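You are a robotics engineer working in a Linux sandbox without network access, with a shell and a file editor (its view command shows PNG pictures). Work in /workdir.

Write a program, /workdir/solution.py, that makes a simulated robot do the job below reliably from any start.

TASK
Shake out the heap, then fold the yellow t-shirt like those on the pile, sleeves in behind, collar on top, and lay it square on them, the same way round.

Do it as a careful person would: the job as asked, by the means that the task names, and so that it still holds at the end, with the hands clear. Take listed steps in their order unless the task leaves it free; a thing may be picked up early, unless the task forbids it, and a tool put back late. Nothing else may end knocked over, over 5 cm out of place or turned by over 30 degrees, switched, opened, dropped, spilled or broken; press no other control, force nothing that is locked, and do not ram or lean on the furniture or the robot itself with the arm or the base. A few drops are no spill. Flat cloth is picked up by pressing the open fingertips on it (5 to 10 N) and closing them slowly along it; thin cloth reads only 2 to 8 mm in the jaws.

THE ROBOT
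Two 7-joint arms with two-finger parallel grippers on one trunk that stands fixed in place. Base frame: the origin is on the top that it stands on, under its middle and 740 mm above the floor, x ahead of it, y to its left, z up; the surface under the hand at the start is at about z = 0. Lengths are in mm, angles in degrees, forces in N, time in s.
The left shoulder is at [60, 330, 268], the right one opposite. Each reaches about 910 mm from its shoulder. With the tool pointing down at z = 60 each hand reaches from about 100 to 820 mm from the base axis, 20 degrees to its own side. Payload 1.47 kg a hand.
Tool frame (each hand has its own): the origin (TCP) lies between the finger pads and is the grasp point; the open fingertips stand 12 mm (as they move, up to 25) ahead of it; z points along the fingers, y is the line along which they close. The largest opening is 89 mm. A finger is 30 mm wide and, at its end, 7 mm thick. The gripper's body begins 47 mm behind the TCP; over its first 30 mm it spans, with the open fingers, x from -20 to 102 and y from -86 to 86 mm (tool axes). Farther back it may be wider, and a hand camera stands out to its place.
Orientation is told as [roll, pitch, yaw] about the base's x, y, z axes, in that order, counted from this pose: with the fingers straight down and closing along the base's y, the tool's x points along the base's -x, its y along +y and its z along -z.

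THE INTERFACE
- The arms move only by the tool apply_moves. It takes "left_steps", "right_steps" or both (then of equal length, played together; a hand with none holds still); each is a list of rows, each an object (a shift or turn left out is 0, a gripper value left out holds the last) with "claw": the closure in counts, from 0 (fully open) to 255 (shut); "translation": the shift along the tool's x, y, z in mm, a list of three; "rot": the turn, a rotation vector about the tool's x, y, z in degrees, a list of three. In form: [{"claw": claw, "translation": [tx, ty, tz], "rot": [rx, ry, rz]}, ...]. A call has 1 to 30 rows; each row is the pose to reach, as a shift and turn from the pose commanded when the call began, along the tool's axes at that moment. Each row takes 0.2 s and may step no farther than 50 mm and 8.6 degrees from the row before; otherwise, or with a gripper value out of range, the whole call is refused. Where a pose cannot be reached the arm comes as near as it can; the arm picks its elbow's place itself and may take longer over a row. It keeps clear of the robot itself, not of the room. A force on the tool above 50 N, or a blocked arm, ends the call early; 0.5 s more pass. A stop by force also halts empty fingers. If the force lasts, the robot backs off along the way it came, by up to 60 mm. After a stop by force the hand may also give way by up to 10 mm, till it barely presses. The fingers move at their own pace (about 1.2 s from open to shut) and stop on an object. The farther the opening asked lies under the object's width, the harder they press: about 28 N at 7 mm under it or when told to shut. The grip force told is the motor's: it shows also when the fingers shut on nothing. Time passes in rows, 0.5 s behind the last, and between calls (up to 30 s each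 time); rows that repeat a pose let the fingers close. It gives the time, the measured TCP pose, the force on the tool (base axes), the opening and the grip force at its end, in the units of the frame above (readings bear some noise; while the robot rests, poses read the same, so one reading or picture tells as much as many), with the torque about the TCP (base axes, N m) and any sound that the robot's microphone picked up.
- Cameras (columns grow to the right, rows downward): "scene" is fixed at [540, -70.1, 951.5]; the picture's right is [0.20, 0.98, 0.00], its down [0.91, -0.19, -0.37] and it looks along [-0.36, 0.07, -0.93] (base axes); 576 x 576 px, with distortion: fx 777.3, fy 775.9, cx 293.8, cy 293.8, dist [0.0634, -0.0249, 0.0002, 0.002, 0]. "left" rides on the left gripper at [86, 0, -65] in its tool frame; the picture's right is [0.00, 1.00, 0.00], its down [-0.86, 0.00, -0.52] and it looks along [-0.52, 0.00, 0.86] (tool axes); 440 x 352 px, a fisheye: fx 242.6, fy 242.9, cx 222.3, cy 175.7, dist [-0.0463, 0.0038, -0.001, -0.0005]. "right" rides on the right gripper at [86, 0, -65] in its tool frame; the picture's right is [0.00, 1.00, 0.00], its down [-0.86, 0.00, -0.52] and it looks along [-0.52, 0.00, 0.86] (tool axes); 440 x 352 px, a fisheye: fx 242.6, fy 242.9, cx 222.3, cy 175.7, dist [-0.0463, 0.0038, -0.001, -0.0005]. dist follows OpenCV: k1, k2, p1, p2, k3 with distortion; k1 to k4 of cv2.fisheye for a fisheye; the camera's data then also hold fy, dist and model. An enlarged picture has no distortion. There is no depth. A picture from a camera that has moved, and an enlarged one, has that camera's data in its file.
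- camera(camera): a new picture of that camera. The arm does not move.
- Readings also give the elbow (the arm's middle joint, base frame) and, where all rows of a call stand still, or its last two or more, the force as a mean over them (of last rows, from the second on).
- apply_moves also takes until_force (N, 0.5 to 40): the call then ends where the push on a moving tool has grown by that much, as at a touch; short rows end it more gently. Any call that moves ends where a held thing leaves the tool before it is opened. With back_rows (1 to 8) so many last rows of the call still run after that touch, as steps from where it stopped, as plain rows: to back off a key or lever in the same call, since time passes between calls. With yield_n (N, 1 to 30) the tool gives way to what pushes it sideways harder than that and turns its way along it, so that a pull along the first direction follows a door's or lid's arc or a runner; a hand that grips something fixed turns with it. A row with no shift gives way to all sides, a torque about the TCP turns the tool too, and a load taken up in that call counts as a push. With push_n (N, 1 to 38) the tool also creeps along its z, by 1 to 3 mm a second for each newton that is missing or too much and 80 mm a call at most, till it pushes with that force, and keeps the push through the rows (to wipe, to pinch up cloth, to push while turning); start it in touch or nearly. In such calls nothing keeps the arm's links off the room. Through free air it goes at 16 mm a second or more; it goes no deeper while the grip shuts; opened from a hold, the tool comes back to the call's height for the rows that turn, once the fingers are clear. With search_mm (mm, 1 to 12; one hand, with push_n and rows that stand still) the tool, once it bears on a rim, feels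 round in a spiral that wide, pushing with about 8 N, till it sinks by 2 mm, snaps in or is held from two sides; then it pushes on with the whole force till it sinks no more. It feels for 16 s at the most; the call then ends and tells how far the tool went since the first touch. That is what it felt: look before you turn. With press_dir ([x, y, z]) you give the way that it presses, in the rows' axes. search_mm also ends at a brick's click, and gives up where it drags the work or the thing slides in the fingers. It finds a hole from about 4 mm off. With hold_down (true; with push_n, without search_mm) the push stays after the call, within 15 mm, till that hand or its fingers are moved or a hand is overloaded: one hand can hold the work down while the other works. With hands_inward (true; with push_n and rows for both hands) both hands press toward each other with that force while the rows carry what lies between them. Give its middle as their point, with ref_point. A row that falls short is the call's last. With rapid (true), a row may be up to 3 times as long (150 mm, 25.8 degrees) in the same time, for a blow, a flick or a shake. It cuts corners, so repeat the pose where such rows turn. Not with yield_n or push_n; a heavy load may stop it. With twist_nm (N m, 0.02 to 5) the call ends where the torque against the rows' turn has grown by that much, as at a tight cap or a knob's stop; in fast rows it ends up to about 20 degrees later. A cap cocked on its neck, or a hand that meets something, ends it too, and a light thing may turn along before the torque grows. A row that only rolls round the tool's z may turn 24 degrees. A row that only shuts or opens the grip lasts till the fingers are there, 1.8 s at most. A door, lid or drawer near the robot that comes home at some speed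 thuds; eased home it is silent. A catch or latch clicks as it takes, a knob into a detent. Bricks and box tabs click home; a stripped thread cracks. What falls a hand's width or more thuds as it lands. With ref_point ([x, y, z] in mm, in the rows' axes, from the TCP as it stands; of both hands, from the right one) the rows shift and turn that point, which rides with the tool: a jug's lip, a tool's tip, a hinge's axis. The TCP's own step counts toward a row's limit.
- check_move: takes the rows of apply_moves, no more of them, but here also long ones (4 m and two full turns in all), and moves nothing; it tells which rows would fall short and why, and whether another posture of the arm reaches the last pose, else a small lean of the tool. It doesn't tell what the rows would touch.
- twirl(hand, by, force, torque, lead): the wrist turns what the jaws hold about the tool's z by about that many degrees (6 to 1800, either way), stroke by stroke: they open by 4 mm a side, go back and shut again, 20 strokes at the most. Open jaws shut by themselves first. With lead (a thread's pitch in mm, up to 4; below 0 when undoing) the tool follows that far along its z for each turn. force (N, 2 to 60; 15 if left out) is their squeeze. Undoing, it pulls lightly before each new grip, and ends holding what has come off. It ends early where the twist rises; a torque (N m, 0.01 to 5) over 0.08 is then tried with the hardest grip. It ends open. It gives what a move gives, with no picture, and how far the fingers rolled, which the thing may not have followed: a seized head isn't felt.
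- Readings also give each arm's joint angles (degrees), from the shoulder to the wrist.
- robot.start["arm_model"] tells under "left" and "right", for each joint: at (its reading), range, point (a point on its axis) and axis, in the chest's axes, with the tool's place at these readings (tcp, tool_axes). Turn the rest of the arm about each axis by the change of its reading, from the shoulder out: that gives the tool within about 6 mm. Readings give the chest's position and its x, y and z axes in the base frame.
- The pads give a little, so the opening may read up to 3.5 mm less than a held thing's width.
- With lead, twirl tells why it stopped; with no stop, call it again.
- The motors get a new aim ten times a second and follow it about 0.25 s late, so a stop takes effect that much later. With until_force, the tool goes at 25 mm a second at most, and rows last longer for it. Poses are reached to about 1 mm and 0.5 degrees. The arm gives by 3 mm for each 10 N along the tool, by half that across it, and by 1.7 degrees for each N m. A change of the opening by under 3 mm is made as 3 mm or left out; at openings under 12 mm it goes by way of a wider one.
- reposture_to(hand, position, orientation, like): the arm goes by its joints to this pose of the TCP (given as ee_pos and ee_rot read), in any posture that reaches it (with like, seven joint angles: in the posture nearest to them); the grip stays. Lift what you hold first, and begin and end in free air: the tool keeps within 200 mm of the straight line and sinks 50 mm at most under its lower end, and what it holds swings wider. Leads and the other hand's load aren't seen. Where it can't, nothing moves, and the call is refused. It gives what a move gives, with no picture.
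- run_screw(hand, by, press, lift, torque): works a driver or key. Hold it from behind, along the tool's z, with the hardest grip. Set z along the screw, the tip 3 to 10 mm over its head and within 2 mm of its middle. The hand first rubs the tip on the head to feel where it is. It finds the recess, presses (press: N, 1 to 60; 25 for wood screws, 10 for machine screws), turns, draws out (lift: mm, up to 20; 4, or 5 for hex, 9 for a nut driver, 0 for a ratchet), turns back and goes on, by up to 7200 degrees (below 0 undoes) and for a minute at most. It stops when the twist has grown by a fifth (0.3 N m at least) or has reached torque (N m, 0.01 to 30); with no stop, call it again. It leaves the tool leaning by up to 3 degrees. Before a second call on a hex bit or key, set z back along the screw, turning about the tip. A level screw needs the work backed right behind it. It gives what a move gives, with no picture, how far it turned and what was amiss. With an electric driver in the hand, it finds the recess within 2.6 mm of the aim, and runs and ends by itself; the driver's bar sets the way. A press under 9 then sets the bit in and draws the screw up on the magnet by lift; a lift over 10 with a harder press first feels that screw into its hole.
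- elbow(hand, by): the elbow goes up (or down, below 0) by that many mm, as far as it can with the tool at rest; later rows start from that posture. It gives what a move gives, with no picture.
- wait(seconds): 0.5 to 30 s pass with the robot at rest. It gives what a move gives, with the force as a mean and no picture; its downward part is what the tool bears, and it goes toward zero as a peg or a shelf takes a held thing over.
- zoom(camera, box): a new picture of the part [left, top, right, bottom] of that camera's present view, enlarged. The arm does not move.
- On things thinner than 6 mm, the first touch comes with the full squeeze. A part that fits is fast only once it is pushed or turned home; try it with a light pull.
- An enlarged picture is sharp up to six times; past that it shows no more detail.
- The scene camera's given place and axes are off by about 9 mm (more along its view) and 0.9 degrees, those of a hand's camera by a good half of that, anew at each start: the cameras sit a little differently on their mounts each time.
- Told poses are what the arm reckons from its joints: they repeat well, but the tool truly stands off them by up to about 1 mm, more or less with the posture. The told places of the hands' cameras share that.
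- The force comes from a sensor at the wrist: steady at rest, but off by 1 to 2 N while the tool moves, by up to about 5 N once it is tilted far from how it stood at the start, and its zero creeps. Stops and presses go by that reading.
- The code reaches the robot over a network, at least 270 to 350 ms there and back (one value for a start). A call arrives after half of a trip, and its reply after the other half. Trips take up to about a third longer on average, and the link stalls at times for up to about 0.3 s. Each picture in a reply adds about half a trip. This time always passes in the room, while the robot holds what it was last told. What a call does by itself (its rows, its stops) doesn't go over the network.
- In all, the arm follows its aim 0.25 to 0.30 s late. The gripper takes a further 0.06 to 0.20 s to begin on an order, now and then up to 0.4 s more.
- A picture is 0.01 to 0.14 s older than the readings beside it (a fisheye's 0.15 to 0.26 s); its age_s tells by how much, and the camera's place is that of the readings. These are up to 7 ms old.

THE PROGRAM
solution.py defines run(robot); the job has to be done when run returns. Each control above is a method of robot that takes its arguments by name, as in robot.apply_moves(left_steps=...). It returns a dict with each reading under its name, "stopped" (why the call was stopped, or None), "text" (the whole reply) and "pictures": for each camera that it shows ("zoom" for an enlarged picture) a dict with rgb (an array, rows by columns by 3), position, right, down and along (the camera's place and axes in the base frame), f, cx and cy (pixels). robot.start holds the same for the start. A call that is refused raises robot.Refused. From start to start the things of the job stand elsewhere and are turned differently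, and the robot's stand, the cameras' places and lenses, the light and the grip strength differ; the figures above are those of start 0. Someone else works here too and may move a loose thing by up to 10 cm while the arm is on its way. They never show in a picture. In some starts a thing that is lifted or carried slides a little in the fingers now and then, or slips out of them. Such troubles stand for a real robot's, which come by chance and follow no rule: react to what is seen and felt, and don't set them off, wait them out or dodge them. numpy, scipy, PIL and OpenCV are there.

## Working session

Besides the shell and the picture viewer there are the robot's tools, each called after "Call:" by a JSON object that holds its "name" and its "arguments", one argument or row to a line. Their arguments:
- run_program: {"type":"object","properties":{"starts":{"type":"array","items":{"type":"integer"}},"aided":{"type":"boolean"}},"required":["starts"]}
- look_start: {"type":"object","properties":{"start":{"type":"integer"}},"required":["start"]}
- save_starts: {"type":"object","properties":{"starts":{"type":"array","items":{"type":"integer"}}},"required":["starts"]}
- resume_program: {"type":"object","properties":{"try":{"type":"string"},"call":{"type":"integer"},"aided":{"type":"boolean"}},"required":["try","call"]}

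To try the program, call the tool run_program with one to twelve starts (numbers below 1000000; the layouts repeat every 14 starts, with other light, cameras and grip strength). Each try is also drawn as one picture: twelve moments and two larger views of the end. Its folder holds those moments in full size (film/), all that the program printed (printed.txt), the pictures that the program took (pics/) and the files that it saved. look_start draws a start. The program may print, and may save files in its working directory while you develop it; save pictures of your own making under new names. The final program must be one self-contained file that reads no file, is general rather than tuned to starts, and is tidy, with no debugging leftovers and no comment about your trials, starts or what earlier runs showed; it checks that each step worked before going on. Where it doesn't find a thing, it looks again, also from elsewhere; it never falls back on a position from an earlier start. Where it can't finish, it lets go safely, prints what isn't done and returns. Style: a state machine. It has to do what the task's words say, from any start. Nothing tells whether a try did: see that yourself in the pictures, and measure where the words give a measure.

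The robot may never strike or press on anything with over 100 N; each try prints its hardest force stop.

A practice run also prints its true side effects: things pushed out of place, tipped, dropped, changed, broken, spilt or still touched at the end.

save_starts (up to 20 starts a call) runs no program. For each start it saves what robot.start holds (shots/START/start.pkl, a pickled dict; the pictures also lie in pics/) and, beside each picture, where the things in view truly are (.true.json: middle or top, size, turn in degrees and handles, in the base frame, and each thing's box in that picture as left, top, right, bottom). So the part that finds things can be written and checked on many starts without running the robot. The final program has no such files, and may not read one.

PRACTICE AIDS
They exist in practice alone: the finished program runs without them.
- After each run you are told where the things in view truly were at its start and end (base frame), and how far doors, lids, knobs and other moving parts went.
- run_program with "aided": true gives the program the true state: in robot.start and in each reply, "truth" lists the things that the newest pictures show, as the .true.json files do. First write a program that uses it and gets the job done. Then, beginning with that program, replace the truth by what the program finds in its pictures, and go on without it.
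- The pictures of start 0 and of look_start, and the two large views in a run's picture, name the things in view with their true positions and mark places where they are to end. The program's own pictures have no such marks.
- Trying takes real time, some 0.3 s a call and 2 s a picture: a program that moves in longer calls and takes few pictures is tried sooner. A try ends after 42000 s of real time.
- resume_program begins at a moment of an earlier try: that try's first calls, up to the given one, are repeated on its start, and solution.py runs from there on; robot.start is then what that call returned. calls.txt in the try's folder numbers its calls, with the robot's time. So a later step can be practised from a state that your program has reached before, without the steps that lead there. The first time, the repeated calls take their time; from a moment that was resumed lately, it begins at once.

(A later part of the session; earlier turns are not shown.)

View /tmp/m0.png

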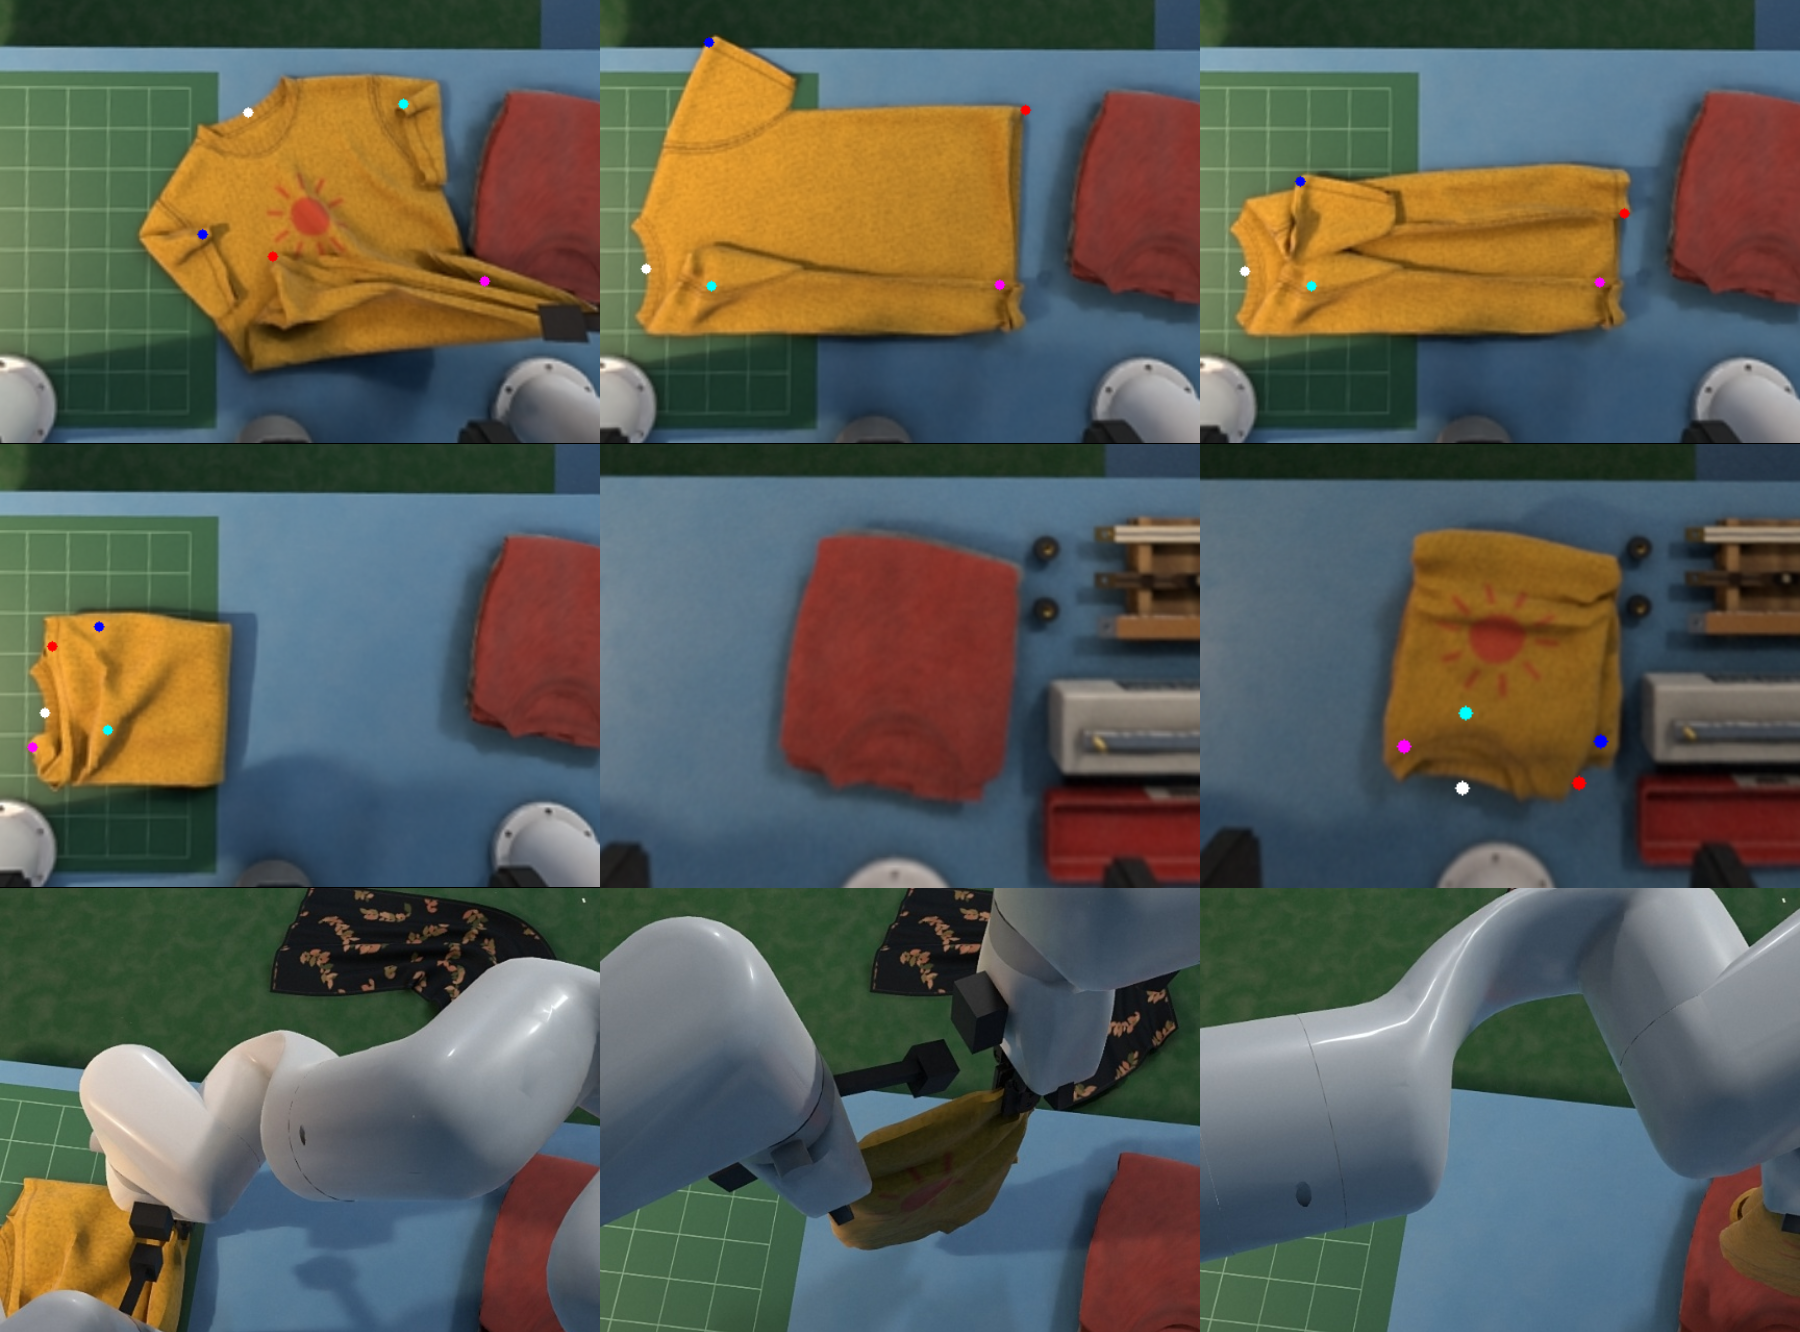

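```bash
cd /workdir; ls; ls runs dev; wc -l src/*.py; cat build.sh; cat src/p0_head.py; cat src/p3_task.py
```

```text
__pycache__
build.sh
dev
pics
runs
shots
solution.py
src
start0
dev:
chain.py
e1.py
e2.py
e3.py
e4.py
e5.py
e6.py
e7.py
e8.py
fitself.py
geo.py
hook.py
kin0.py
lib0.py
lib1.py
lib2.py
m.sh
mock.py
mont.py
pairs.py
probe1.py
probe2.py
sum.py
tv.py
views.py
x11.py
x14.py

runs:
002_start1
003_start4
004_start4
005_start1
006_start10
006_start12
006_start3
006_start4
007_start7
007_start8
008_start10
008_start13
008_start17
008_start18
008_start24
008_start3
008_start31
008_start32
008_start38
008_start4
008_start6
008_start9
009_start0
009_start4
010_start0
010_start1
010_start10
010_start11
010_start12
010_start18
010_start24
010_start3
010_start32
010_start6
010_start7
010_start8
011_start100
011_start101
011_start102
011_start103
011_start104
011_start105
011_start107
011_start108
011_start109
011_start110
011_start111
011_start99
012_start100
013_start101
013_start102
013_start104
013_start108
014_start112
014_start113
014_start114
014_start115
014_start116
014_start118
014_start119
014_start120
014_start122
014_start123
014_start124
014_start125
   42 src/p0_head.py
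  348 src/p1_motion.py
  322 src/p2_vision.py
  601 src/p3_task.py
 1313 total
#!/bin/bash
# build.sh final | build.sh dev [extra.py]
cd /workdir
if [ "$1" = final ]; then cat src/p?_*.py > solution.py; else cat src/p?_*.py dev/hook.py $2 > solution.py; fi
"""Shake out the yellow t-shirt, fold it like those on the pile and lay it on them.

Lengths are in mm and angles in degrees. Work is done in the table's frame: the base frame turned
about z so that x points straight at the table's far edge.
"""
import itertools
from collections import Counter
from dataclasses import dataclass, field, replace

import cv2
import numpy as np
from scipy.spatial.transform import Rotation

HANDS = ("left", "right")
SIDE = {"left": 1, "right": -1}
OTHER = {"left": "right", "right": "left"}


def unit(v):
    return np.asarray(v, float) / (np.linalg.norm(v) + 1e-9)


def bearing(v):
    return float(np.degrees(np.arctan2(v[1], v[0])))


def heading(angle):
    return np.array([np.cos(np.radians(angle)), np.sin(np.radians(angle))])


def leftward(v):
    return np.array([-v[1], v[0]])


def nearest(angle, to, period=360):
    """The angle that equals `angle` up to whole periods and lies nearest to `to`."""
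    return to + (angle - to + period / 2) % period - period / 2


class Setback(Exception):
    """A step did not work; the scene has to be looked at anew."""


# ---------------------------------------------------------------------------------------------
# The job: a state machine. Each state returns the next one.

VIEW_BOX = [60, 0, 380, 270]    # the part of a hand camera's picture that the fingers leave free
CLOTH_TOP = 4.0
HEM_PER_WIDTH = 1.75            # a shirt's width, in widths of a folded one
JAWS = 42.0                     # opening with which a pinch begins
BITE = 25.0                     # how far inside an edge the inner finger lands
SLEEVE_OUT = 15.0               # how far outside the side seam's line a sleeve is held
LOOP = 8.0                      # cloth that a fold's bend takes up
FLAP_LEAN = 30.0
FLAP_END = 22.0
HALF_END = 34.0
TRAIL_HEIGHTS = [0, 70, 150, 200, 280, 340]     # a hand that drags cloth at such a height ...
TRAIL_GAINS = [0, 18, 72, 107, 181, 240]        # ... draws it so much farther than on the table
HANG = 485.0                    # height of the hands when the shirt is shaken
SIDE_HANG = 440.0
AXIAL = True
STRETCH = 25.0                  # how much the cloth gives when it is drawn taut
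SIDE_SLACK = 12.0
CARRY_BITE = 28.0
CARRY_JAWS = 50.0
CARRY_PRESS = 1.0
SWING = (1.3, 50)
MOST_STEPS = 90

HEAPED, LAID, ONE_SIDE_FOLDED, SIDES_FOLDED, FOLDED = range(5)


@dataclass
class Grip:
    """A pinch: the inner finger lands on the spot, the outer one sweeps in from the way outward."""
    spot: object
    out: object
    jaws: float = JAWS
    z: float = 0.3
    yaw: float = 0.0


def tip_grip(tip):
    return Grip(tip.xy - 36 * tip.way, tip.way, 50)


def trail_height(gain):
    return float(np.interp(gain, TRAIL_GAINS, TRAIL_HEIGHTS))


def turned_yaws(grips, across):
    """The hands' yaws once they have turned the line from the right grip to the left one to a way."""
    turn = nearest(bearing(across) - bearing(grips["left"].spot - grips["right"].spot), 0)
    return {hand: grip.yaw + turn for hand, grip in grips.items()}


def pinch_legs(grips):
    """Press the open fingertips on the cloth and close them slowly along it."""
    legs = [Leg({h: Aim(g.spot + g.out * g.jaws / 2, g.z + z, g.yaw, level=True) for h, g in grips.items()},
                {h: g.jaws for h, g in grips.items()}) for z in (110, 22)]
    for i, share in enumerate([1, 0.75, 0.5, 0.25, 0, 0, 0]):
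        aims = {}
        for hand, grip in grips.items():
            opening = share * grip.jaws
            drawn_back = np.interp(opening, [0, 8, 19, 33, 47, 61], [0.6, 0, -0.3, 0.1, 1.3, 3.9])
            xy = grip.spot + grip.out * (opening / 2 + 0.6 * (i == 5))
            aims[hand] = Aim(xy, grip.z - drawn_back, grip.yaw, None)
        legs.append(Leg(aims, {h: share * g.jaws for h, g in grips.items()}, pace=8, rest=int(i == 0)))
    return legs


def parting_legs(aims, away=(0, 0)):
    """Open the fingers where they are and draw them off the cloth."""
    def leg(out, up, lean, **how):
        return Leg({h: Aim(a.xy + np.multiply(away, out), a.z + up, a.yaw, lean) for h, a in aims.items()}, **how)

    return [leg(0, 3, None, jaws={h: 40 for h in aims}, rest=2), leg(26, 16, None, pace=15), leg(36, 95, (0, 0))]


class Job:
    def __init__(self, robot):
        self.robot = robot
        self.arms = Arms(robot)
        self.errors = {hand: np.zeros(6) for hand in HANDS}
        self.edge = self.middle = self.fold_line = None
        self.pile = self.collar_way = self.width = self.length = None
        self.view = self.shirt = self.lay = None
        self.stage = HEAPED
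        self.sleeve_lead = 0.0      # how much farther out the sleeve is held than the hem
        self.by_hem = False         # whether the hands are known to hold the hem
        self.tried_tips = []
        self.setbacks = Counter()
        self.undone = "the table was not surveyed"

    def run(self):
        state = self.survey
        for _ in range(MOST_STEPS):
            try:
                state = state()
            except (Setback, self.robot.Refused) as setback:
                print(f"{state.__name__}: {setback}")
                self.setbacks[state.__name__] += 1
                if self.setbacks[state.__name__] % 3 == 0:
                    self.stage = HEAPED
                state = self.let_go if state != self.let_go else None
            if state is None:
                break
        print(f"Not done: {self.undone}." if self.undone else "The shirt lies folded on the pile.")

    # Looking

    def picture(self, hand):
        return self.robot.zoom(camera=hand, box=VIEW_BOX)["pictures"]["zoom"]

    def see(self, hand, height=CLOTH_TOP):
        return View(remounted(self.picture(hand), self.errors[hand]), self.arms.frame, height)

    def lookout(self, shift=0, height=440):
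        return Aim((max(self.edge - 210, 215), self.middle + shift), height, 180, (15, 0))

    def aside(self, hand, clear_of=None):
        """Where an idle hand waits, out of the view and away from a place."""
        away = 370 if clear_of is None else max(370, SIDE[hand] * (clear_of[1] - self.middle) + 330)
        x = max(self.edge - 30, self.arms.arm[hand].shoulder[0] + 220)
        return Aim((x, self.middle + SIDE[hand] * away), 330, 180)

    def travel(self, aims, jaws=None):
        """Move both hands through the air: together or one after the other, whichever is clearer."""
        ways = [[Leg(aims, jaws or {})]]
        if not self.arms.plan(ways[0]).worst > 12 and len(aims) == 2:
            for hand in HANDS:
                ways.append([Leg({hand: aims[hand]}, jaws or {}), Leg({OTHER[hand]: aims[OTHER[hand]]})])
                ways.append([Leg({hand: self.aside(hand)}, jaws or {})]
                            + [Leg({h: aims[h]}) for h in (OTHER[hand], hand)])
            ways = [self.arms.best(ways, lambda legs: legs) or ways[0]]
        self.arms.move(ways[0])

    def stand_back(self):
        """Bring the left camera over the work and the right hand out of its view."""
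        aims = {"left": self.lookout(10), "right": self.aside("right")}
        self.travel(aims, {hand: 89 for hand in HANDS})
        for hand in HANDS:
            self.arms.settle(hand, self.arms.pose[hand])

    def look_at_pile(self, height=PILE_TOP):
        centre = self.pile.centre
        self.travel({"left": self.aside("left"),
                     "right": Aim(centre + [40, 0], 340, self.arms.easy_yaw("right", centre), (8, 0))},
                    {"right": 89})
        return self.see("right", height)

    def note_pile(self, view):
        pile = view.pile()
        if pile is not None:
            self.pile = self.arms.pile = pile
            self.collar_way = view.collar_way(pile)[0]
            self.length = np.ptp(pile.points @ self.collar_way)
            self.width = np.ptp(pile.points @ leftward(self.collar_way))
        return pile is not None

    @property
    def half_shirt(self):
        return HEM_PER_WIDTH * self.width / 2

    # Handling cloth

    def choose_grips(self, pairings, legs_of, least=-5):
        """Of some ways to share out grips, and the two yaws of each hand, the easiest for the arms."""
        options = []
        for grips in pairings:
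            choices = [self.arms.yaws(h, g.spot, g.out) for h, g in grips.items()]
            for yaws in itertools.product(*choices):
                options.append({h: replace(g, yaw=yaw) for (h, g), yaw in zip(grips.items(), yaws)})
        return self.arms.best(options, lambda grips: pinch_legs(grips) + legs_of(grips), least)

    def pinch(self, grips):
        if grips is None:
            raise Setback("the cloth is out of reach")
        self.arms.move(pinch_legs(grips))
        self.check_hold(grips)

    def holds(self, hand):
        return self.arms.jaws[hand] == 0 and self.arms.opening(hand) > 0.9

    def check_hold(self, hands):
        for hand in hands:
            if not self.holds(hand):
                raise Setback(f"the {hand} hand holds no cloth")

    def release(self, hands, away=(0, 0)):
        poses = {h: self.arms.pose[h] for h in hands}
        self.arms.move(parting_legs({h: Aim(p[:2], p[2], p[5]) for h, p in poses.items()}, away))

    def yaws(self):
        return {hand: self.arms.pose[hand][5] for hand in HANDS}

    def pair(self, x, z, span, yaws, lean=(0, 0), rise=0, lead=0, **leg):
        """A leg that holds the hands abreast; the left one may be higher or nearer."""
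        return Leg({h: Aim((x - lead * (h == "left"), self.middle + SIDE[h] * span / 2),
                           z + rise * (h == "left"), yaws[h], lean) for h in HANDS}, **leg)

    def lift_legs(self, grips, height, rise=0):
        """Raise two grips and bring them abreast, turning the cloth between them as needed."""
        left, right = (grips[h].spot for h in HANDS)
        span, turn = min(np.linalg.norm(left - right), 320), nearest(90 - bearing(left - right), 0)
        centre = (left + right) / 4 + np.array([self.edge - 60, self.middle]) / 2
        across = heading(90 - turn / 2) * span / 2
        return [Leg({h: Aim(g.spot, g.z + 120, g.yaw) for h, g in grips.items()}),
                Leg({h: Aim(centre + SIDE[h] * across, 310, g.yaw + turn / 2) for h, g in grips.items()}),
                self.pair(self.edge - 60, height, span - 15, turned_yaws(grips, (0, 1)), rise=rise)]

    def stretch(self, height, most, rise=0):
        """Draw the hands apart till the cloth between them is taut; tells its length at ease."""
        self.check_hold(HANDS)
        leg = self.pair(self.edge - 60, height, most, self.yaws(), rise=rise, pace=8)
        if not self.arms.move([leg], until_force=3):
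            raise Setback("the cloth did not come taut")
        return self.arms.pose["left"][1] - self.arms.pose["right"][1] - STRETCH

    def shake(self, height, span, rise=0):
        swings = [(0, 0), (90, -40), (-40, 0), (90, -40), (-40, 0), (0, 0)]
        legs = [self.pair(self.edge - 60 + x, height + z, span, self.yaws(), rise=rise, pace=140) for x, z in swings]
        legs[-1].rest = 2
        self.arms.move(legs, rapid=True)
        self.check_hold(HANDS)

    def drag_legs(self, height, span, yaws, flat_x, lead=0):
        """Hang the cloth over the table's edge and draw it smooth over that.

        It ends lying as if the right hand had drawn it along the table to some x, and the left
        one by a lead farther; the hands themselves rise instead of coming near the robot.
        """
        x = max(flat_x + 50, 180)
        z, left_z = trail_height(x - flat_x), trail_height(x - flat_x + lead)
        return [self.pair(self.edge + 45, height - 60, span, yaws, rise=lead),
                self.pair(self.edge + 45, 170, span, yaws, rise=lead),
                self.pair(self.edge - 90, 80, span, yaws, lead=lead),
                self.pair(x, z, span, yaws, rise=left_z - z, pace=36)]

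    def lay_legs(self, span, yaws):
        """Lay the hanging shirt down so that its lower end lies flat on the table."""
        span = min(span, 440)
        return self.drag_legs(HANG, span, yaws, self.edge - 400) + [self.pair(190, 65, span, yaws)]

    def hem_lay_legs(self, span, yaws):
        return self.drag_legs(HANG, span, yaws, self.edge - 462) + [self.pair(190, 140, span, yaws)]

    def making_way(self, yaw):
        """The right hand, which holds the hem's corner, turns and leaves room for the left one."""
        return Leg({"right": Aim((215, self.middle - 295), 150, yaw + 90)})

    def side_lay_legs(self, span, yaws, lead):
        """Lay down the shirt that hangs by its side, and fold that side back over it."""
        flap = self.half_shirt - BITE - self.width / 2 - 2
        end = self.fold_line + flap - LOOP
        legs = self.drag_legs(SIDE_HANG, span, yaws, self.fold_line - flap, lead) + [
            self.pair(self.fold_line + 14, flap + 8, span - SIDE_SLACK / 2, yaws, (-FLAP_LEAN / 2, 0), rise=lead, pace=28),
            self.pair(end, FLAP_END, span - SIDE_SLACK, yaws, (-FLAP_LEAN, 0), lead=-lead, pace=20)]
        return legs + parting_legs(legs[-1].aims, (1, 0))

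    def fold_legs(self, grips, line, height):
        """Carry the grips over a line and let them go on its other side."""
        legs = []
        for angle in (40, 90, 135, 180):
            aims = {}
            for hand, grip in grips.items():
                radius = line.beyond(grip.spot)
                xy = grip.spot + line.normal * (radius * (np.cos(np.radians(angle)) - 1) + LOOP * angle / 180)
                z = 0.75 * radius * np.sin(np.radians(angle)) + height * angle / 180
                aims[hand] = Aim(xy, z, grip.yaw, line.normal * FLAP_LEAN * max(angle / 90 - 1, 0))
< truncated lines 425-458 >
...[:2] + shift, p[2], p[5], p[3:5]) for h, p in poses.items()})])
            shots = [(hand, self.picture(hand)) for hand in HANDS]
            table = far_edge([View(picture, arms.frame, 0) for _, picture in shots])
            if table is not None:
                arms.set_room(*table, None)
                if any(self.note_pile(View(picture, arms.frame, PILE_TOP)) for _, picture in shots[::-1]):
                    break
                arms.set_room(0.0, None, None)
        else:
            self.undone = "the table's edge or the pile was not found"
            return None
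        angle, self.edge = table
        self.lay_out(angle)

        x, y = self.edge - 150, self.middle
        for hand, aim in (("left", Aim((x, y + 90), 330, 250, (0, 15))),
                          ("left", Aim((x, y + 40), 260, 110, (0, -12))),
                          ("right", Aim((x, y - 30), 380, 250, (5, 14))),
                          ("right", Aim((x, y - 30), 300, 160, (12, -4)))):
            self.travel({hand: aim, OTHER[hand]: self.aside(OTHER[hand])})
            shots.append((hand, self.picture(hand)))
        self.errors = mount_errors(shots, arms.frame, self.edge)
        angle, self.edge = far_edge([View(remounted(picture, self.errors[hand]), np.eye(3), 0)
                                     for hand, picture in shots]) or table
        self.lay_out(angle)
        self.note_pile(self.look_at_pile())
        self.lay_out(angle)
        self.undone = "the shirt is not shaken out and folded"
        return self.assess

    def lay_out(self, angle):
        """Choose the free part of the table on which the shirt is spread and folded."""
        self.arms.set_room(angle, self.edge, self.pile)
        self.middle = max(self.pile.points[:, 1].max() + 255,
                          min(0, 1.2 * (self.arms.arm["left"].shoulder[1] - 330)))
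        self.fold_line = float(np.interp(self.edge, [400, 450, 500], [98, 137, 163]))

    def assess(self):
        """Look at the shirt and take the next step that its shape allows."""
        self.stand_back()
        self.view = self.see("left")
        self.shirt = self.view.shirt()
        if self.shirt is None:
            self.undone = "the yellow shirt was not found"
            return None
        if self.stage == FOLDED and self.shirt.size.max() < self.length + 50 and self.shirt.fill > 0.8:
            return self.carry
        if self.stage >= ONE_SIDE_FOLDED and np.ptp(self.shirt.points[:, 1]) > 1.75 * self.length:
            lay = self.lay = Crosswise(self.shirt, self.width)
            straight = lay.rough < 20 and lay.skew < 11
            if straight and self.stage >= SIDES_FOLDED and abs(lay.width - self.width - 5) < 22:
                return self.fold_in_half
            if straight and lay.width > self.width + 35:
                face_down = self.view.print_area(self.shirt) < 150
                centred = abs(2 * lay.collar - self.width) < 46
                return self.fold_far_side if face_down and centred else self.turn_over
        if self.stage != HEAPED and self.shirt.free_edges():
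            return self.take_edge
        return self.spread

    def let_go(self):
        """Put down what the hands still hold, on the table, and open them."""
        arms = self.arms
        holding = [hand for hand in HANDS if self.holds(hand)]
        empty = [hand for hand in HANDS if hand not in holding and arms.pose[hand][2] < 130]
        if empty:
            self.release(empty)
        if any(arms.pose[h][2] > 170 for h in holding):
            self.stage = HEAPED
            if len(holding) == 1:
                self.travel({OTHER[holding[0]]: self.aside(OTHER[holding[0]])})
            spots = {h: self.middle + SIDE[h] * 110 * (len(holding) - 1) for h in holding}
            arms.move([Leg({h: Aim((x, spots[h]), z, arms.pose[h][5]) for h in holding})
                       for x, z in ((self.edge - 40, HANG), (self.edge - 130, HANG), (self.edge - 260, 80))])
        if holding:
            self.release(holding)
        return self.assess

    def spread(self):
        """Draw the heap out by one tip, and take the other end too."""
        arms, x = self.arms, self.edge - 170

        def trail_legs(grips):
            (hand, grip), = grips.items()
            over = (grip.spot + self.shirt.centre) / 2
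            stops = [(grip.spot, 130), (over, 270), ((x, self.middle - SIDE[hand] * 60), 520),
                     ((x, self.middle - SIDE[hand] * 80), 400), ((x, self.middle + SIDE[hand] * 230), 120)]
            return [Leg({hand: Aim(xy, z, grip.yaw)}) for xy, z in stops]

        tips = [t for t in self.shirt.tips() if t.xy[0] < self.edge + 5]
        tips.sort(key=lambda t: sum(np.linalg.norm(t.xy - old) < 30 for old in self.tried_tips))
        for tip, hand in itertools.product(tips, HANDS):
            other = OTHER[hand]
            self.travel({other: self.aside(other, tip.xy)})
            first = self.choose_grips([{hand: tip_grip(tip)}], trail_legs)
            if first:
                self.tried_tips.append(tip.xy)
                break
        else:
            raise Setback("no tip of the shirt is within reach")
        self.pinch(first)
        self.stage = HEAPED
        arms.move(trail_legs(first))
        self.check_hold(first)

        self.travel({other: self.lookout(-SIDE[hand] * 130, 400)}, {other: 89})
        trail = self.see(other).shirt()
        if trail is None:
            raise Setback("the shirt's loose end is not in view")

        def lift_legs(grips):
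            yaws = {hand: first[hand].yaw, other: grips[other].yaw}
            return [Leg({other: Aim(grips[other].spot, 120, yaws[other])}), self.pair(self.edge - 60, HANG, 280, yaws)]

        second = self.choose_grips(
            [{other: tip_grip(trail.end((0, -SIDE[hand])))}],
            lambda grips: lift_legs(grips) + self.lay_legs(440, {hand: first[hand].yaw, other: grips[other].yaw}))
        self.pinch(second)
        arms.move(lift_legs(second))
        self.by_hem = False
        return self.shake_out

    def take_edge(self):
        """Lift the shirt by the corners of its hem or, while that is hidden, of another edge."""
        hem = self.shirt.hem(2 * self.half_shirt)
        for edge in ([hem] if hem else []) + self.shirt.free_edges()[:3]:
            if edge is hem:
                along = leftward(hem.out)
                ends = [Grip(tip.xy - BITE * way - 19 * hem.out, way)
                        for tip, way in ((hem.left, along), (hem.right, -along))]
            else:
                ends = [tip_grip(edge.left), tip_grip(edge.right)]

            def legs_of(grips):
                yaws, legs = turned_yaws(grips, (0, 1)), self.lift_legs(grips, HANG)
                if edge is not hem:
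                    return legs + self.lay_legs(440, yaws)
                return legs + self.hem_lay_legs(hem.span - 2 * BITE, yaws) + [self.making_way(yaws["right"])]

            ends.sort(key=lambda grip: -grip.spot[1])
            pairings = [ends, ends[::-1]] if abs(edge.out[1]) > 0.85 else [ends]
            grips = self.choose_grips([dict(zip(HANDS, pairing)) for pairing in pairings], legs_of)
            if grips:
                self.pinch(grips)
                self.arms.move(self.lift_legs(grips, HANG))
                self.by_hem = edge is hem
                return self.shake_out
        return self.spread

    def shake_out(self):
        """Stretch the hanging shirt, shake it and lay it down."""
        span = self.stretch(HANG, 620)
        self.shake(HANG, span)
        by_hem = self.by_hem or abs(span - 2 * (self.half_shirt - BITE)) < 12
        self.arms.move((self.hem_lay_legs if by_hem else self.lay_legs)(span, self.yaws()))
        self.stage = LAID
        self.release(["left"] if by_hem else HANDS)
        return self.take_sleeve if by_hem else self.assess

    def take_sleeve(self):
        """While the right hand holds the hem's corner, the left one takes the sleeve on that side."""
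        aside = self.making_way(self.yaws()["right"])

        def yaws_of(grips):
            return {"left": grips["left"].yaw + 90, "right": aside.aims["right"].yaw}

        def turn_legs(grips):
            yaws = yaws_of(grips)
            return [Leg({"left": Aim(grips["left"].spot, 130, yaws["left"] - 90)}),
                    Leg({"left": Aim((self.edge - 30, self.middle + 30), 330, yaws["left"] - 45),
                         "right": Aim((max(self.edge - 230, 240), self.middle - 190), 310, yaws["right"])}),
                    self.pair(self.edge - 60, SIDE_HANG, 330, yaws, rise=self.sleeve_lead)]

        self.arms.move([aside])
        for _ in range(3):
            self.check_hold(["right"])
            self.travel({"left": self.lookout(40)}, {"left": 89})
            top = self.see("left").shirt()
            neck = top and top.neck(np.array([1.0, 0]), self.middle - 15, 125)
            if neck is None or neck.misfit > 0:
                raise Setback("the collar is not seen")
            seam = Line(-leftward(neck.up), self.half_shirt - neck.xy @ leftward(neck.up))
            sleeve = self.sleeve_grip(top, seam, neck.up)
            self.sleeve_lead = BITE + seam.beyond(sleeve.spot)
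            grips = self.choose_grips([{"left": sleeve}], lambda grips: turn_legs(grips)
                                      + self.side_lay_legs(360, yaws_of(grips), self.sleeve_lead))
            try:
                self.pinch(grips)
            except Setback:
                self.release(["left"])
                continue
            self.arms.move(turn_legs(grips))
            return self.lay_and_fold_near_side
        raise Setback("the sleeve cannot be pinched")

    def turn_over(self):
        """Take the shirt by its far side, to lay it down again with the other face up."""
        ends = self.far_side_grips()
        lead = self.sleeve_lead = BITE + self.lay.far.beyond(ends["left"].spot)

        def yaws_of(grips):
            return {h: g.yaw - bearing(self.lay.out) for h, g in grips.items()}

        def lift_legs(grips):
            return [Leg({h: Aim(g.spot, 120, g.yaw) for h, g in grips.items()}),
                    self.pair(self.edge - 60, SIDE_HANG, 330, yaws_of(grips), rise=lead)]

        grips = self.choose_grips([ends], lambda g: lift_legs(g) + self.side_lay_legs(360, yaws_of(g), lead))
        self.pinch(grips)
        self.arms.move(lift_legs(grips))
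        return self.lay_and_fold_near_side

    def lay_and_fold_near_side(self):
        """Draw the shirt that hangs by its side onto the table, and fold that side back over it."""
        span = self.stretch(SIDE_HANG, 460, self.sleeve_lead)
        self.shake(SIDE_HANG, span, self.sleeve_lead)
        self.arms.move(self.side_lay_legs(span, self.yaws(), self.sleeve_lead))
        self.stage = ONE_SIDE_FOLDED
        return self.assess

    def fold_far_side(self):
        """Fold the far side and its sleeve onto the back, so that the collar lies in the middle."""
        lay = self.lay
        line = Line(lay.out, np.clip(2 * lay.collar, self.width - 4, self.width + 14) - lay.near.level)
        grips = self.choose_grips([self.far_side_grips()], lambda grips: self.fold_legs(grips, line, FLAP_END))
        self.pinch(grips)
        self.arms.move(self.fold_legs(grips, line, FLAP_END))
        self.stage = SIDES_FOLDED
        return self.assess

    def fold_in_half(self):
        """Fold the hem up onto the shoulders."""
        lay = self.lay
        line = Line(-lay.axis, lay.length / 2 + 10 - lay.top)
        near, far = (Grip(lay.hem.shifted(-BITE).meet(side.shifted(-26)), -lay.axis, z=1)
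                     for side in (lay.near, lay.far))
        grips = self.choose_grips([{"left": far, "right": near}, {"left": near, "right": far}],
                                  lambda grips: self.fold_legs(grips, line, HALF_END))
        self.pinch(grips)
        self.arms.move(self.fold_legs(grips, line, HALF_END))
        self.stage = FOLDED
        return self.assess

    def carry(self):
        """Lift the folded shirt by the ends of its fold and drape it on the pile, collar first."""
        self.undone = "the folded shirt is not on the pile"
        self.note_pile(self.look_at_pile())
        self.stand_back()
        packet = self.see("left").shirt() or self.shirt
        way = heading(nearest(packet.angle, 90, 90))
        fold, sides, length = packet.fold(way)
        ends = {h: Grip(fold.shifted(-CARRY_BITE).meet(side.shifted(-26)), fold.normal, CARRY_JAWS, CARRY_PRESS)
                for h, side in zip(HANDS, sides)}
        for short in range(20, 160, 15):
            grips = self.choose_grips([ends], lambda grips: sum(self.carry_legs(grips, length, short), []), 4)
            if grips:
                break
        self.pinch(grips)
        bring, drape = self.carry_legs(grips, length, short)
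        self.arms.move(bring)
        self.check_hold(HANDS)
        self.arms.move(drape, rapid=True)
        return self.inspect

    def carry_legs(self, grips, length, short):
        """The legs that bring the hanging packet over the pile, and those that drape it there.

        The hands stop some way short of the pile's collar edge; a swing sends the collar on to it.
        """
        left, right = (grips[h].spot for h in HANDS)
        forward, span = -self.collar_way, np.linalg.norm(left - right)
        turn = nearest(bearing(leftward(forward)) - bearing(left - right), 0)
        hang = length - CARRY_BITE
        high, swing = PILE_TOP + hang + 38, min(SWING[0] * short + SWING[1], 180)
        start = self.pile.centre + forward * (short - length / 2)

        def abreast(centre, z, share=1.0, lean=0, **leg):
            across = heading(bearing(left - right) + share * turn) * span / 2
            return Leg({h: Aim(centre + SIDE[h] * across, z, g.yaw + share * turn, -forward * lean)
                        for h, g in grips.items()}, **leg)

        origin, wait = (left + right) / 2, start + forward * swing
        via = np.array([max(origin[0], wait[0]) + 30, origin[1]])
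        bring = [abreast(origin, grips["left"].z + 90, 0, pace=25), abreast(via, high, 0, pace=30)]
        bring += [abreast(via + share * 0.6 * (wait - via) * [0, 1], high, share, pace=30) for share in (1 / 3, 2 / 3, 1)]
        bring += [abreast(wait, high, pace=25, rest=6)]
        drape = [abreast(start + forward * out, z, pace=148) for out, z in (
            (swing / 2, high), (0, high), (0, high - 30), (12, high - 170), (30, PILE_TOP + 65))]
        drape += [abreast(start + forward * (hang - short - 12), PILE_TOP + 55, lean=15, pace=22),
                  abreast(start + forward * (hang - short), PILE_TOP + 16, lean=FLAP_LEAN, pace=15)]
        return bring, drape + parting_legs(drape[-1].aims, forward)

    def inspect(self):
        self.look_at_pile(PILE_TOP + 15)
        self.undone = None
        return None


def run(robot):
    Job(robot).run()
```

```bash
cd /workdir; sed -n 268,325p src/p3_task.py; cat dev/hook.py; cat dev/x14.py
```

```text
                aims[hand] = Aim(xy, z, grip.yaw, line.normal * FLAP_LEAN * max(angle / 90 - 1, 0))
            legs.append(Leg(aims, pace=28))
        return legs + parting_legs(legs[-1].aims, -line.normal)

    def sleeve_grip(self, shape, seam, up):
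        """The grip on a sleeve's upper edge, a little outside the line of the side seam."""
        turn = np.sign(leftward(up) @ seam.normal)
        top = (shape.points @ up).max()
        for outside in np.arange(SLEEVE_OUT, -26, -10):
            line = seam.shifted(outside)
            across = line.meet(Line(up, top - 70)) @ leftward(up)
            reach = shape.reach(up, [across, across + 12 * turn])
            spot = line.meet(Line(up, reach[0] - BITE - 2))
            if reach.min() > top - 105 and spot[0] < self.edge - 4:
                return Grip(spot, up if AXIAL else seam.normal)
        raise Setback("no sleeve is seen")

    def far_side_grips(self):
        lay = self.lay
        return {"left": self.sleeve_grip(self.shirt, lay.far, lay.axis),
                "right": Grip(lay.far.shifted(-BITE).meet(lay.hem.shifted(-19)), lay.out)}

    # States

    def survey(self):
        """Find the table's far edge and the pile, and set the hands' cameras right."""
        arms = self.arms
        poses = {"left": np.array([320, 0, 420, 15, 0, 180.0]), "right": np.array([500, -380, 340, 0, 0, 180.0])}
        postures = {h: arms.arm[h].upright(poses[h]) for h in HANDS}
        first = max(HANDS, key=lambda h: min(arms.swing_gap(h, postures[h], arms.joints(OTHER[h])),
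                                             arms.swing_gap(OTHER[h], postures[OTHER[h]], postures[h])))
        for hand in (first, OTHER[first]):
            arms.settle(hand, poses[hand])
        for shift in ((0, 0), (60, -90), (60, 110)):
            arms.move([Leg({h: Aim(p[:2] + shift, p[2], p[5], p[3:5]) for h, p in poses.items()})])
            shots = [(hand, self.picture(hand)) for hand in HANDS]
            table = far_edge([View(picture, arms.frame, 0) for _, picture in shots])
            if table is not None:
                arms.set_room(*table, None)
                if any(self.note_pile(View(picture, arms.frame, PILE_TOP)) for _, picture in shots[::-1]):
                    break
                arms.set_room(0.0, None, None)
        else:
            self.undone = "the table's edge or the pile was not found"
            return None
        angle, self.edge = table
        self.lay_out(angle)

        x, y = self.edge - 150, self.middle
        for hand, aim in (("left", Aim((x, y + 90), 330, 250, (0, 15))),
                          ("left", Aim((x, y + 40), 260, 110, (0, -12))),
                          ("right", Aim((x, y - 30), 380, 250, (5, 14))),
                          ("right", Aim((x, y - 30), 300, 160, (12, -4)))):
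            self.travel({hand: aim, OTHER[hand]: self.aside(OTHER[hand])})
            shots.append((hand, self.picture(hand)))
        self.errors = mount_errors(shots, arms.frame, self.edge)
        angle, self.edge = far_edge([View(remounted(picture, self.errors[hand]), np.eye(3), 0)
                                     for hand, picture in shots]) or table

# ---- dev hook ----
import os as _os,sys as _sys,pickle as _pk,time as _time,traceback as _tb
np.set_printoptions(precision=1,suppress=True,linewidth=220)
class Spy:
    def __init__(s,r): s._r=r; s.start=r.start; s.Refused=r.Refused; s.n=0; s.t0=_time.time(); s.k=0; s.job=None; s.state=''; s.truth=None
    def _log(s,name,o):
        s.n+=1
        if o.get('truth'): s.truth=o['truth']
        if 'left_ee_pos' in o and name not in('zoom','camera'):
            f=lambda h:f"{h[0]} {np.round(o[h+'_ee_pos']).astype(int).tolist()} F{np.round(o[h+'_contact_force']).astype(int).tolist()} o{o[h+'_opening']}"
            print(f"   #{s.n} t={o['time_s']} [{_time.time()-s.t0:.0f}] {name[:5]} {f('left')} {f('right')}",(o['stopped'] or '')[:110],'SHORT '+o['text'][:300] if 'short' in o.get('text','') else '')
        return o
    def __getattr__(s,name):
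        return lambda **k: s._log(name,getattr(s._r,name)(**k))
    def apply_moves(s,**k):
        o=s._log('apply_moves',s._r.apply_moves(**k))
        if s.state in SNAP and getattr(s._r,'mock',0) is not True and any(s.job.arms.jaws[h]<36 for h in HANDS):
            q=s._log('camera',s._r.camera(camera='scene')); cv2.imwrite(f'snap{s.n:03d}_{s.state[:10]}.jpg',q['pictures']['scene']['rgb'][...,::-1])
        return o
    def zoom(s,**k):
        o=s._log('zoom',s._r.zoom(**k)); j=s.job
        if j.edge is not None and j.errors['left'].any():
            s.k+=1; h=k['camera']; name=f"v{s.k:02d}_{s.state}"
            T={x['name']:x for x in s.truth or []}
            _pk.dump(dict(pic=remounted(o['pictures']['zoom'],j.errors[h]),frame=j.arms.frame,edge=j.edge,truth=T,call=s.n,pose=dict(j.arms.pose),mem=mem(j),state=s.state),open(name+'.pkl','wb'))
            y=T.get('yellow t-shirt'); print(f'   #{s.n} pic',name,y and (np.int_(y['own_corners']).tolist(),y['neck'],y['lies_open'],y['top_z']))
        return o
def mem(j):
    return dict(errors=j.errors,edge=j.edge,middle=j.middle,fold_line=j.fold_line,angle=-bearing(j.arms.frame[:2,0]),pile=j.pile.pixels,collar_way=j.collar_way,width=j.width,length=j.length,stage=j.stage,start={k:j.robot.start[k] for k in('arm_model','chest position')})
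def _wrap(name):
    f=getattr(Job,name)
    def g(self):
        self.robot.state=name; print('==',name)
        if name in STOP_AT: self.undone='dev stop'; return None
        r=f(self)
        if name=='survey' and r: print('   edge',round(self.edge),'mid',round(self.middle),'pile',self.pile.centre,round(self.width),round(self.length),self.collar_way,self.errors)
        if name=='assess' and self.shirt is not None:
            s=self.shirt; print('   shape',self.stage,int(s.area),s.centre,s.size,'fill %.2f'%s.fill,'print',int(self.view.print_area(s)),[round(float(t.cover),2) for t in s.tips()][:4])
            if self.stage in(2,3):
              try: l=Crosswise(s,self.width); print('   cross w %.0f len %.0f skew %.1f rough %.0f/%.0f/%.0f near %.0f ang %.1f collar %.0f'%(l.width,l.length,l.skew,l.near.rough,l.far.rough,l.hem.rough,-l.near.level,bearing(l.out),l.collar))
              except Exception as e: print(e)
        if self.arms.reading['time_s']>TIME_LIMIT and name=='assess' and self.stage<STAGE_FREE: self.undone='dev time limit'; return None
        return r
    g.__name__=name; setattr(Job,name,g)
STOP_AT=(); TIME_LIMIT=330; STAGE_FREE=3; VARIANTS={}; SPLIT=(); SNAP=(); RESUME=None
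for _n in [n for n in('survey','assess','let_go','spread','take_edge','shake_out','take_sleeve','turn_over','lay_and_fold_near_side','fold_far_side','fold_in_half','carry','inspect','nudge','relay','search','push_pile','return_pile','tuck') if hasattr(Job,n)]: _wrap(_n)
_move=Arms.move; _plan=Arms.plan; _stretch=Job.stretch; _cl=Job.carry_legs
def _pl(self,*a): self.last=_plan(self,*a); return self.last
def _st(self,*a):
    r=_stretch(self,*a); print('   span %.0f'%r); return r
def _c(self,g,l,short): self._short=short; return _cl(self,g,l,short)
def why(A,p):
    b={h:A.arm[h].balls(p.joints[h][None]) for h in HANDS}; out=[]
    def near(x,rx,y,ry):
        D=np.linalg.norm(x[:,None]-y,axis=2)-rx[:,None]-ry; i,j=np.unravel_index(D.argmin(),D.shape); return D.min(),i,j
    out.append((*near(b['left'][0],BALL_RADII,b['right'][0],BALL_RADII),'between'))
    for h in HANDS:
        x=b[h][0]; q=p.joints[h]; a=A.arm[h]; d,i,j=near(x[4:],BALL_RADII[4:],A.mast,MAST_BALLS[:,3]); out.append((d,i+4,j,h+' mast'))
        d,i,j=near(x[10:],BALL_RADII[10:],x[:4],BALL_RADII[:4]); out.append((d,i+10,j,h+' own'))
        if A.edge: w=x[4:,0]-BALL_RADII[4:]-(A.edge-WALL); out.append((w.min(),w.argmin()+4,0,h+' wall'))
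        out.append((A.room_gap(b[h])[0]+.1,0,0,h+' room')); sl=np.minimum(q-a.limits[:,0],a.limits[:,1]-q); out.append((4*sl.min(),sl.argmin()+1,int(q[sl.argmin()]),h+' joint'))
        out.append((30-5*np.linalg.norm(a.chain(q[None])[2][0]-p.poses[h][:3]),0,0,h+' miss'))
    d,i,j,n=min(out); return '%s %.0f (%d,%d) leg %d L%s R%s'%(n,d,i,j,len(p.stations),p.poses['left'].round().astype(int).tolist(),p.poses['right'].round().astype(int).tolist())
_best=Arms.best
def _b(self,options,legs_of,least=-5):
    r=_best(self,options,legs_of,least)
    if r is None:
        ps=sorted((self.plan(legs_of(o),least) for o in options),key=lambda p:(-len(p.stations),-p.worst))
        for p in ps[:2]: print('   ?? best',why(self,p))
    return r
Arms.best=_b
def _mv(self,legs,**k):
    globals()['MOST_ROWS']=8 if self.robot.state in SPLIT and not k and any(self.jaws[h]==0 for h in HANDS) else 30
    if k.get('rapid') and self.robot.state=='carry': print('   short',self.robot.job._short)
    try: return _move(self,legs,**k)
    except Setback as e:
        p=self.last; print('   !! move',e,why(self,p),'of',len(legs),self.pose,[self.joints(h) for h in HANDS]); raise
    finally:
        p=self.last
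        if p.safe and 'until_force' not in k:
            e=[np.linalg.norm(self.arm[h].chain(p.joints[h][None])[0][0,3]-self.arm[h].chain(self.joints(h)[None])[0][0,3]) for h in HANDS]
            print('      plan worst %.0f now %.0f elbow err %.0f %.0f'%(p.worst,self.clearance(),*e),'lean',self.pose['left'][3:].round(),self.pose['right'][3:].round())
Arms.move=_mv; Arms.plan=_pl; Job.stretch=_st; Job.carry_legs=_c
def run(robot):
    real=getattr(robot,'mock',0) is not True
    if real:
        _sys.stdout=open('log.txt','w',buffering=1)
        S=int(_os.getcwd().split('start')[-1].split('_')[0])
        globals().update(VARIANTS.get(S,{})); print('start',S,VARIANTS.get(S))
    spy=Spy(robot)
    if RESUME:
        d=_pk.load(open(RESUME,'rb')); m=d['mem']; spy.start={**m['start'],**robot.start}; j=spy.job=Job(spy)
        for k in('errors','edge','middle','fold_line','collar_way','width','length','stage'): setattr(j,k,m[k])
        j.pile=Shape(m['pile'][:,None]); j.arms.set_room(m['angle'],j.edge,j.pile); j.survey=getattr(j,d['state'])
    else: spy.job=Job(spy)
    if not real: robot.spy=spy
    try: spy.job.run()
    except Exception: _tb.print_exc(file=_sys.stdout)
TIME_LIMIT=270; SNAP=('carry',)
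VARIANTS={
 112:dict(), #0
 113:dict(STRETCH=35.), #1
 114:dict(AXIAL=False), #2
 115:dict(FLAP_END=12.,HALF_END=20.,FLAP_LEAN=42.), #3
 116:dict(STRETCH=35.,SWING=(1.3,90)), #4
 118:dict(), #6
 119:dict(), #7
 120:dict(HALF_END=55.), #8
 122:dict(SWING=(1.,20),HALF_END=55.,FLAP_END=32.), #10
 123:dict(STRETCH=15.), #11
 124:dict(CARRY_BITE=40.,CARRY_JAWS=64.), #12
 125:dict(AXIAL=False,CARRY_BITE=20.), #13
}
```

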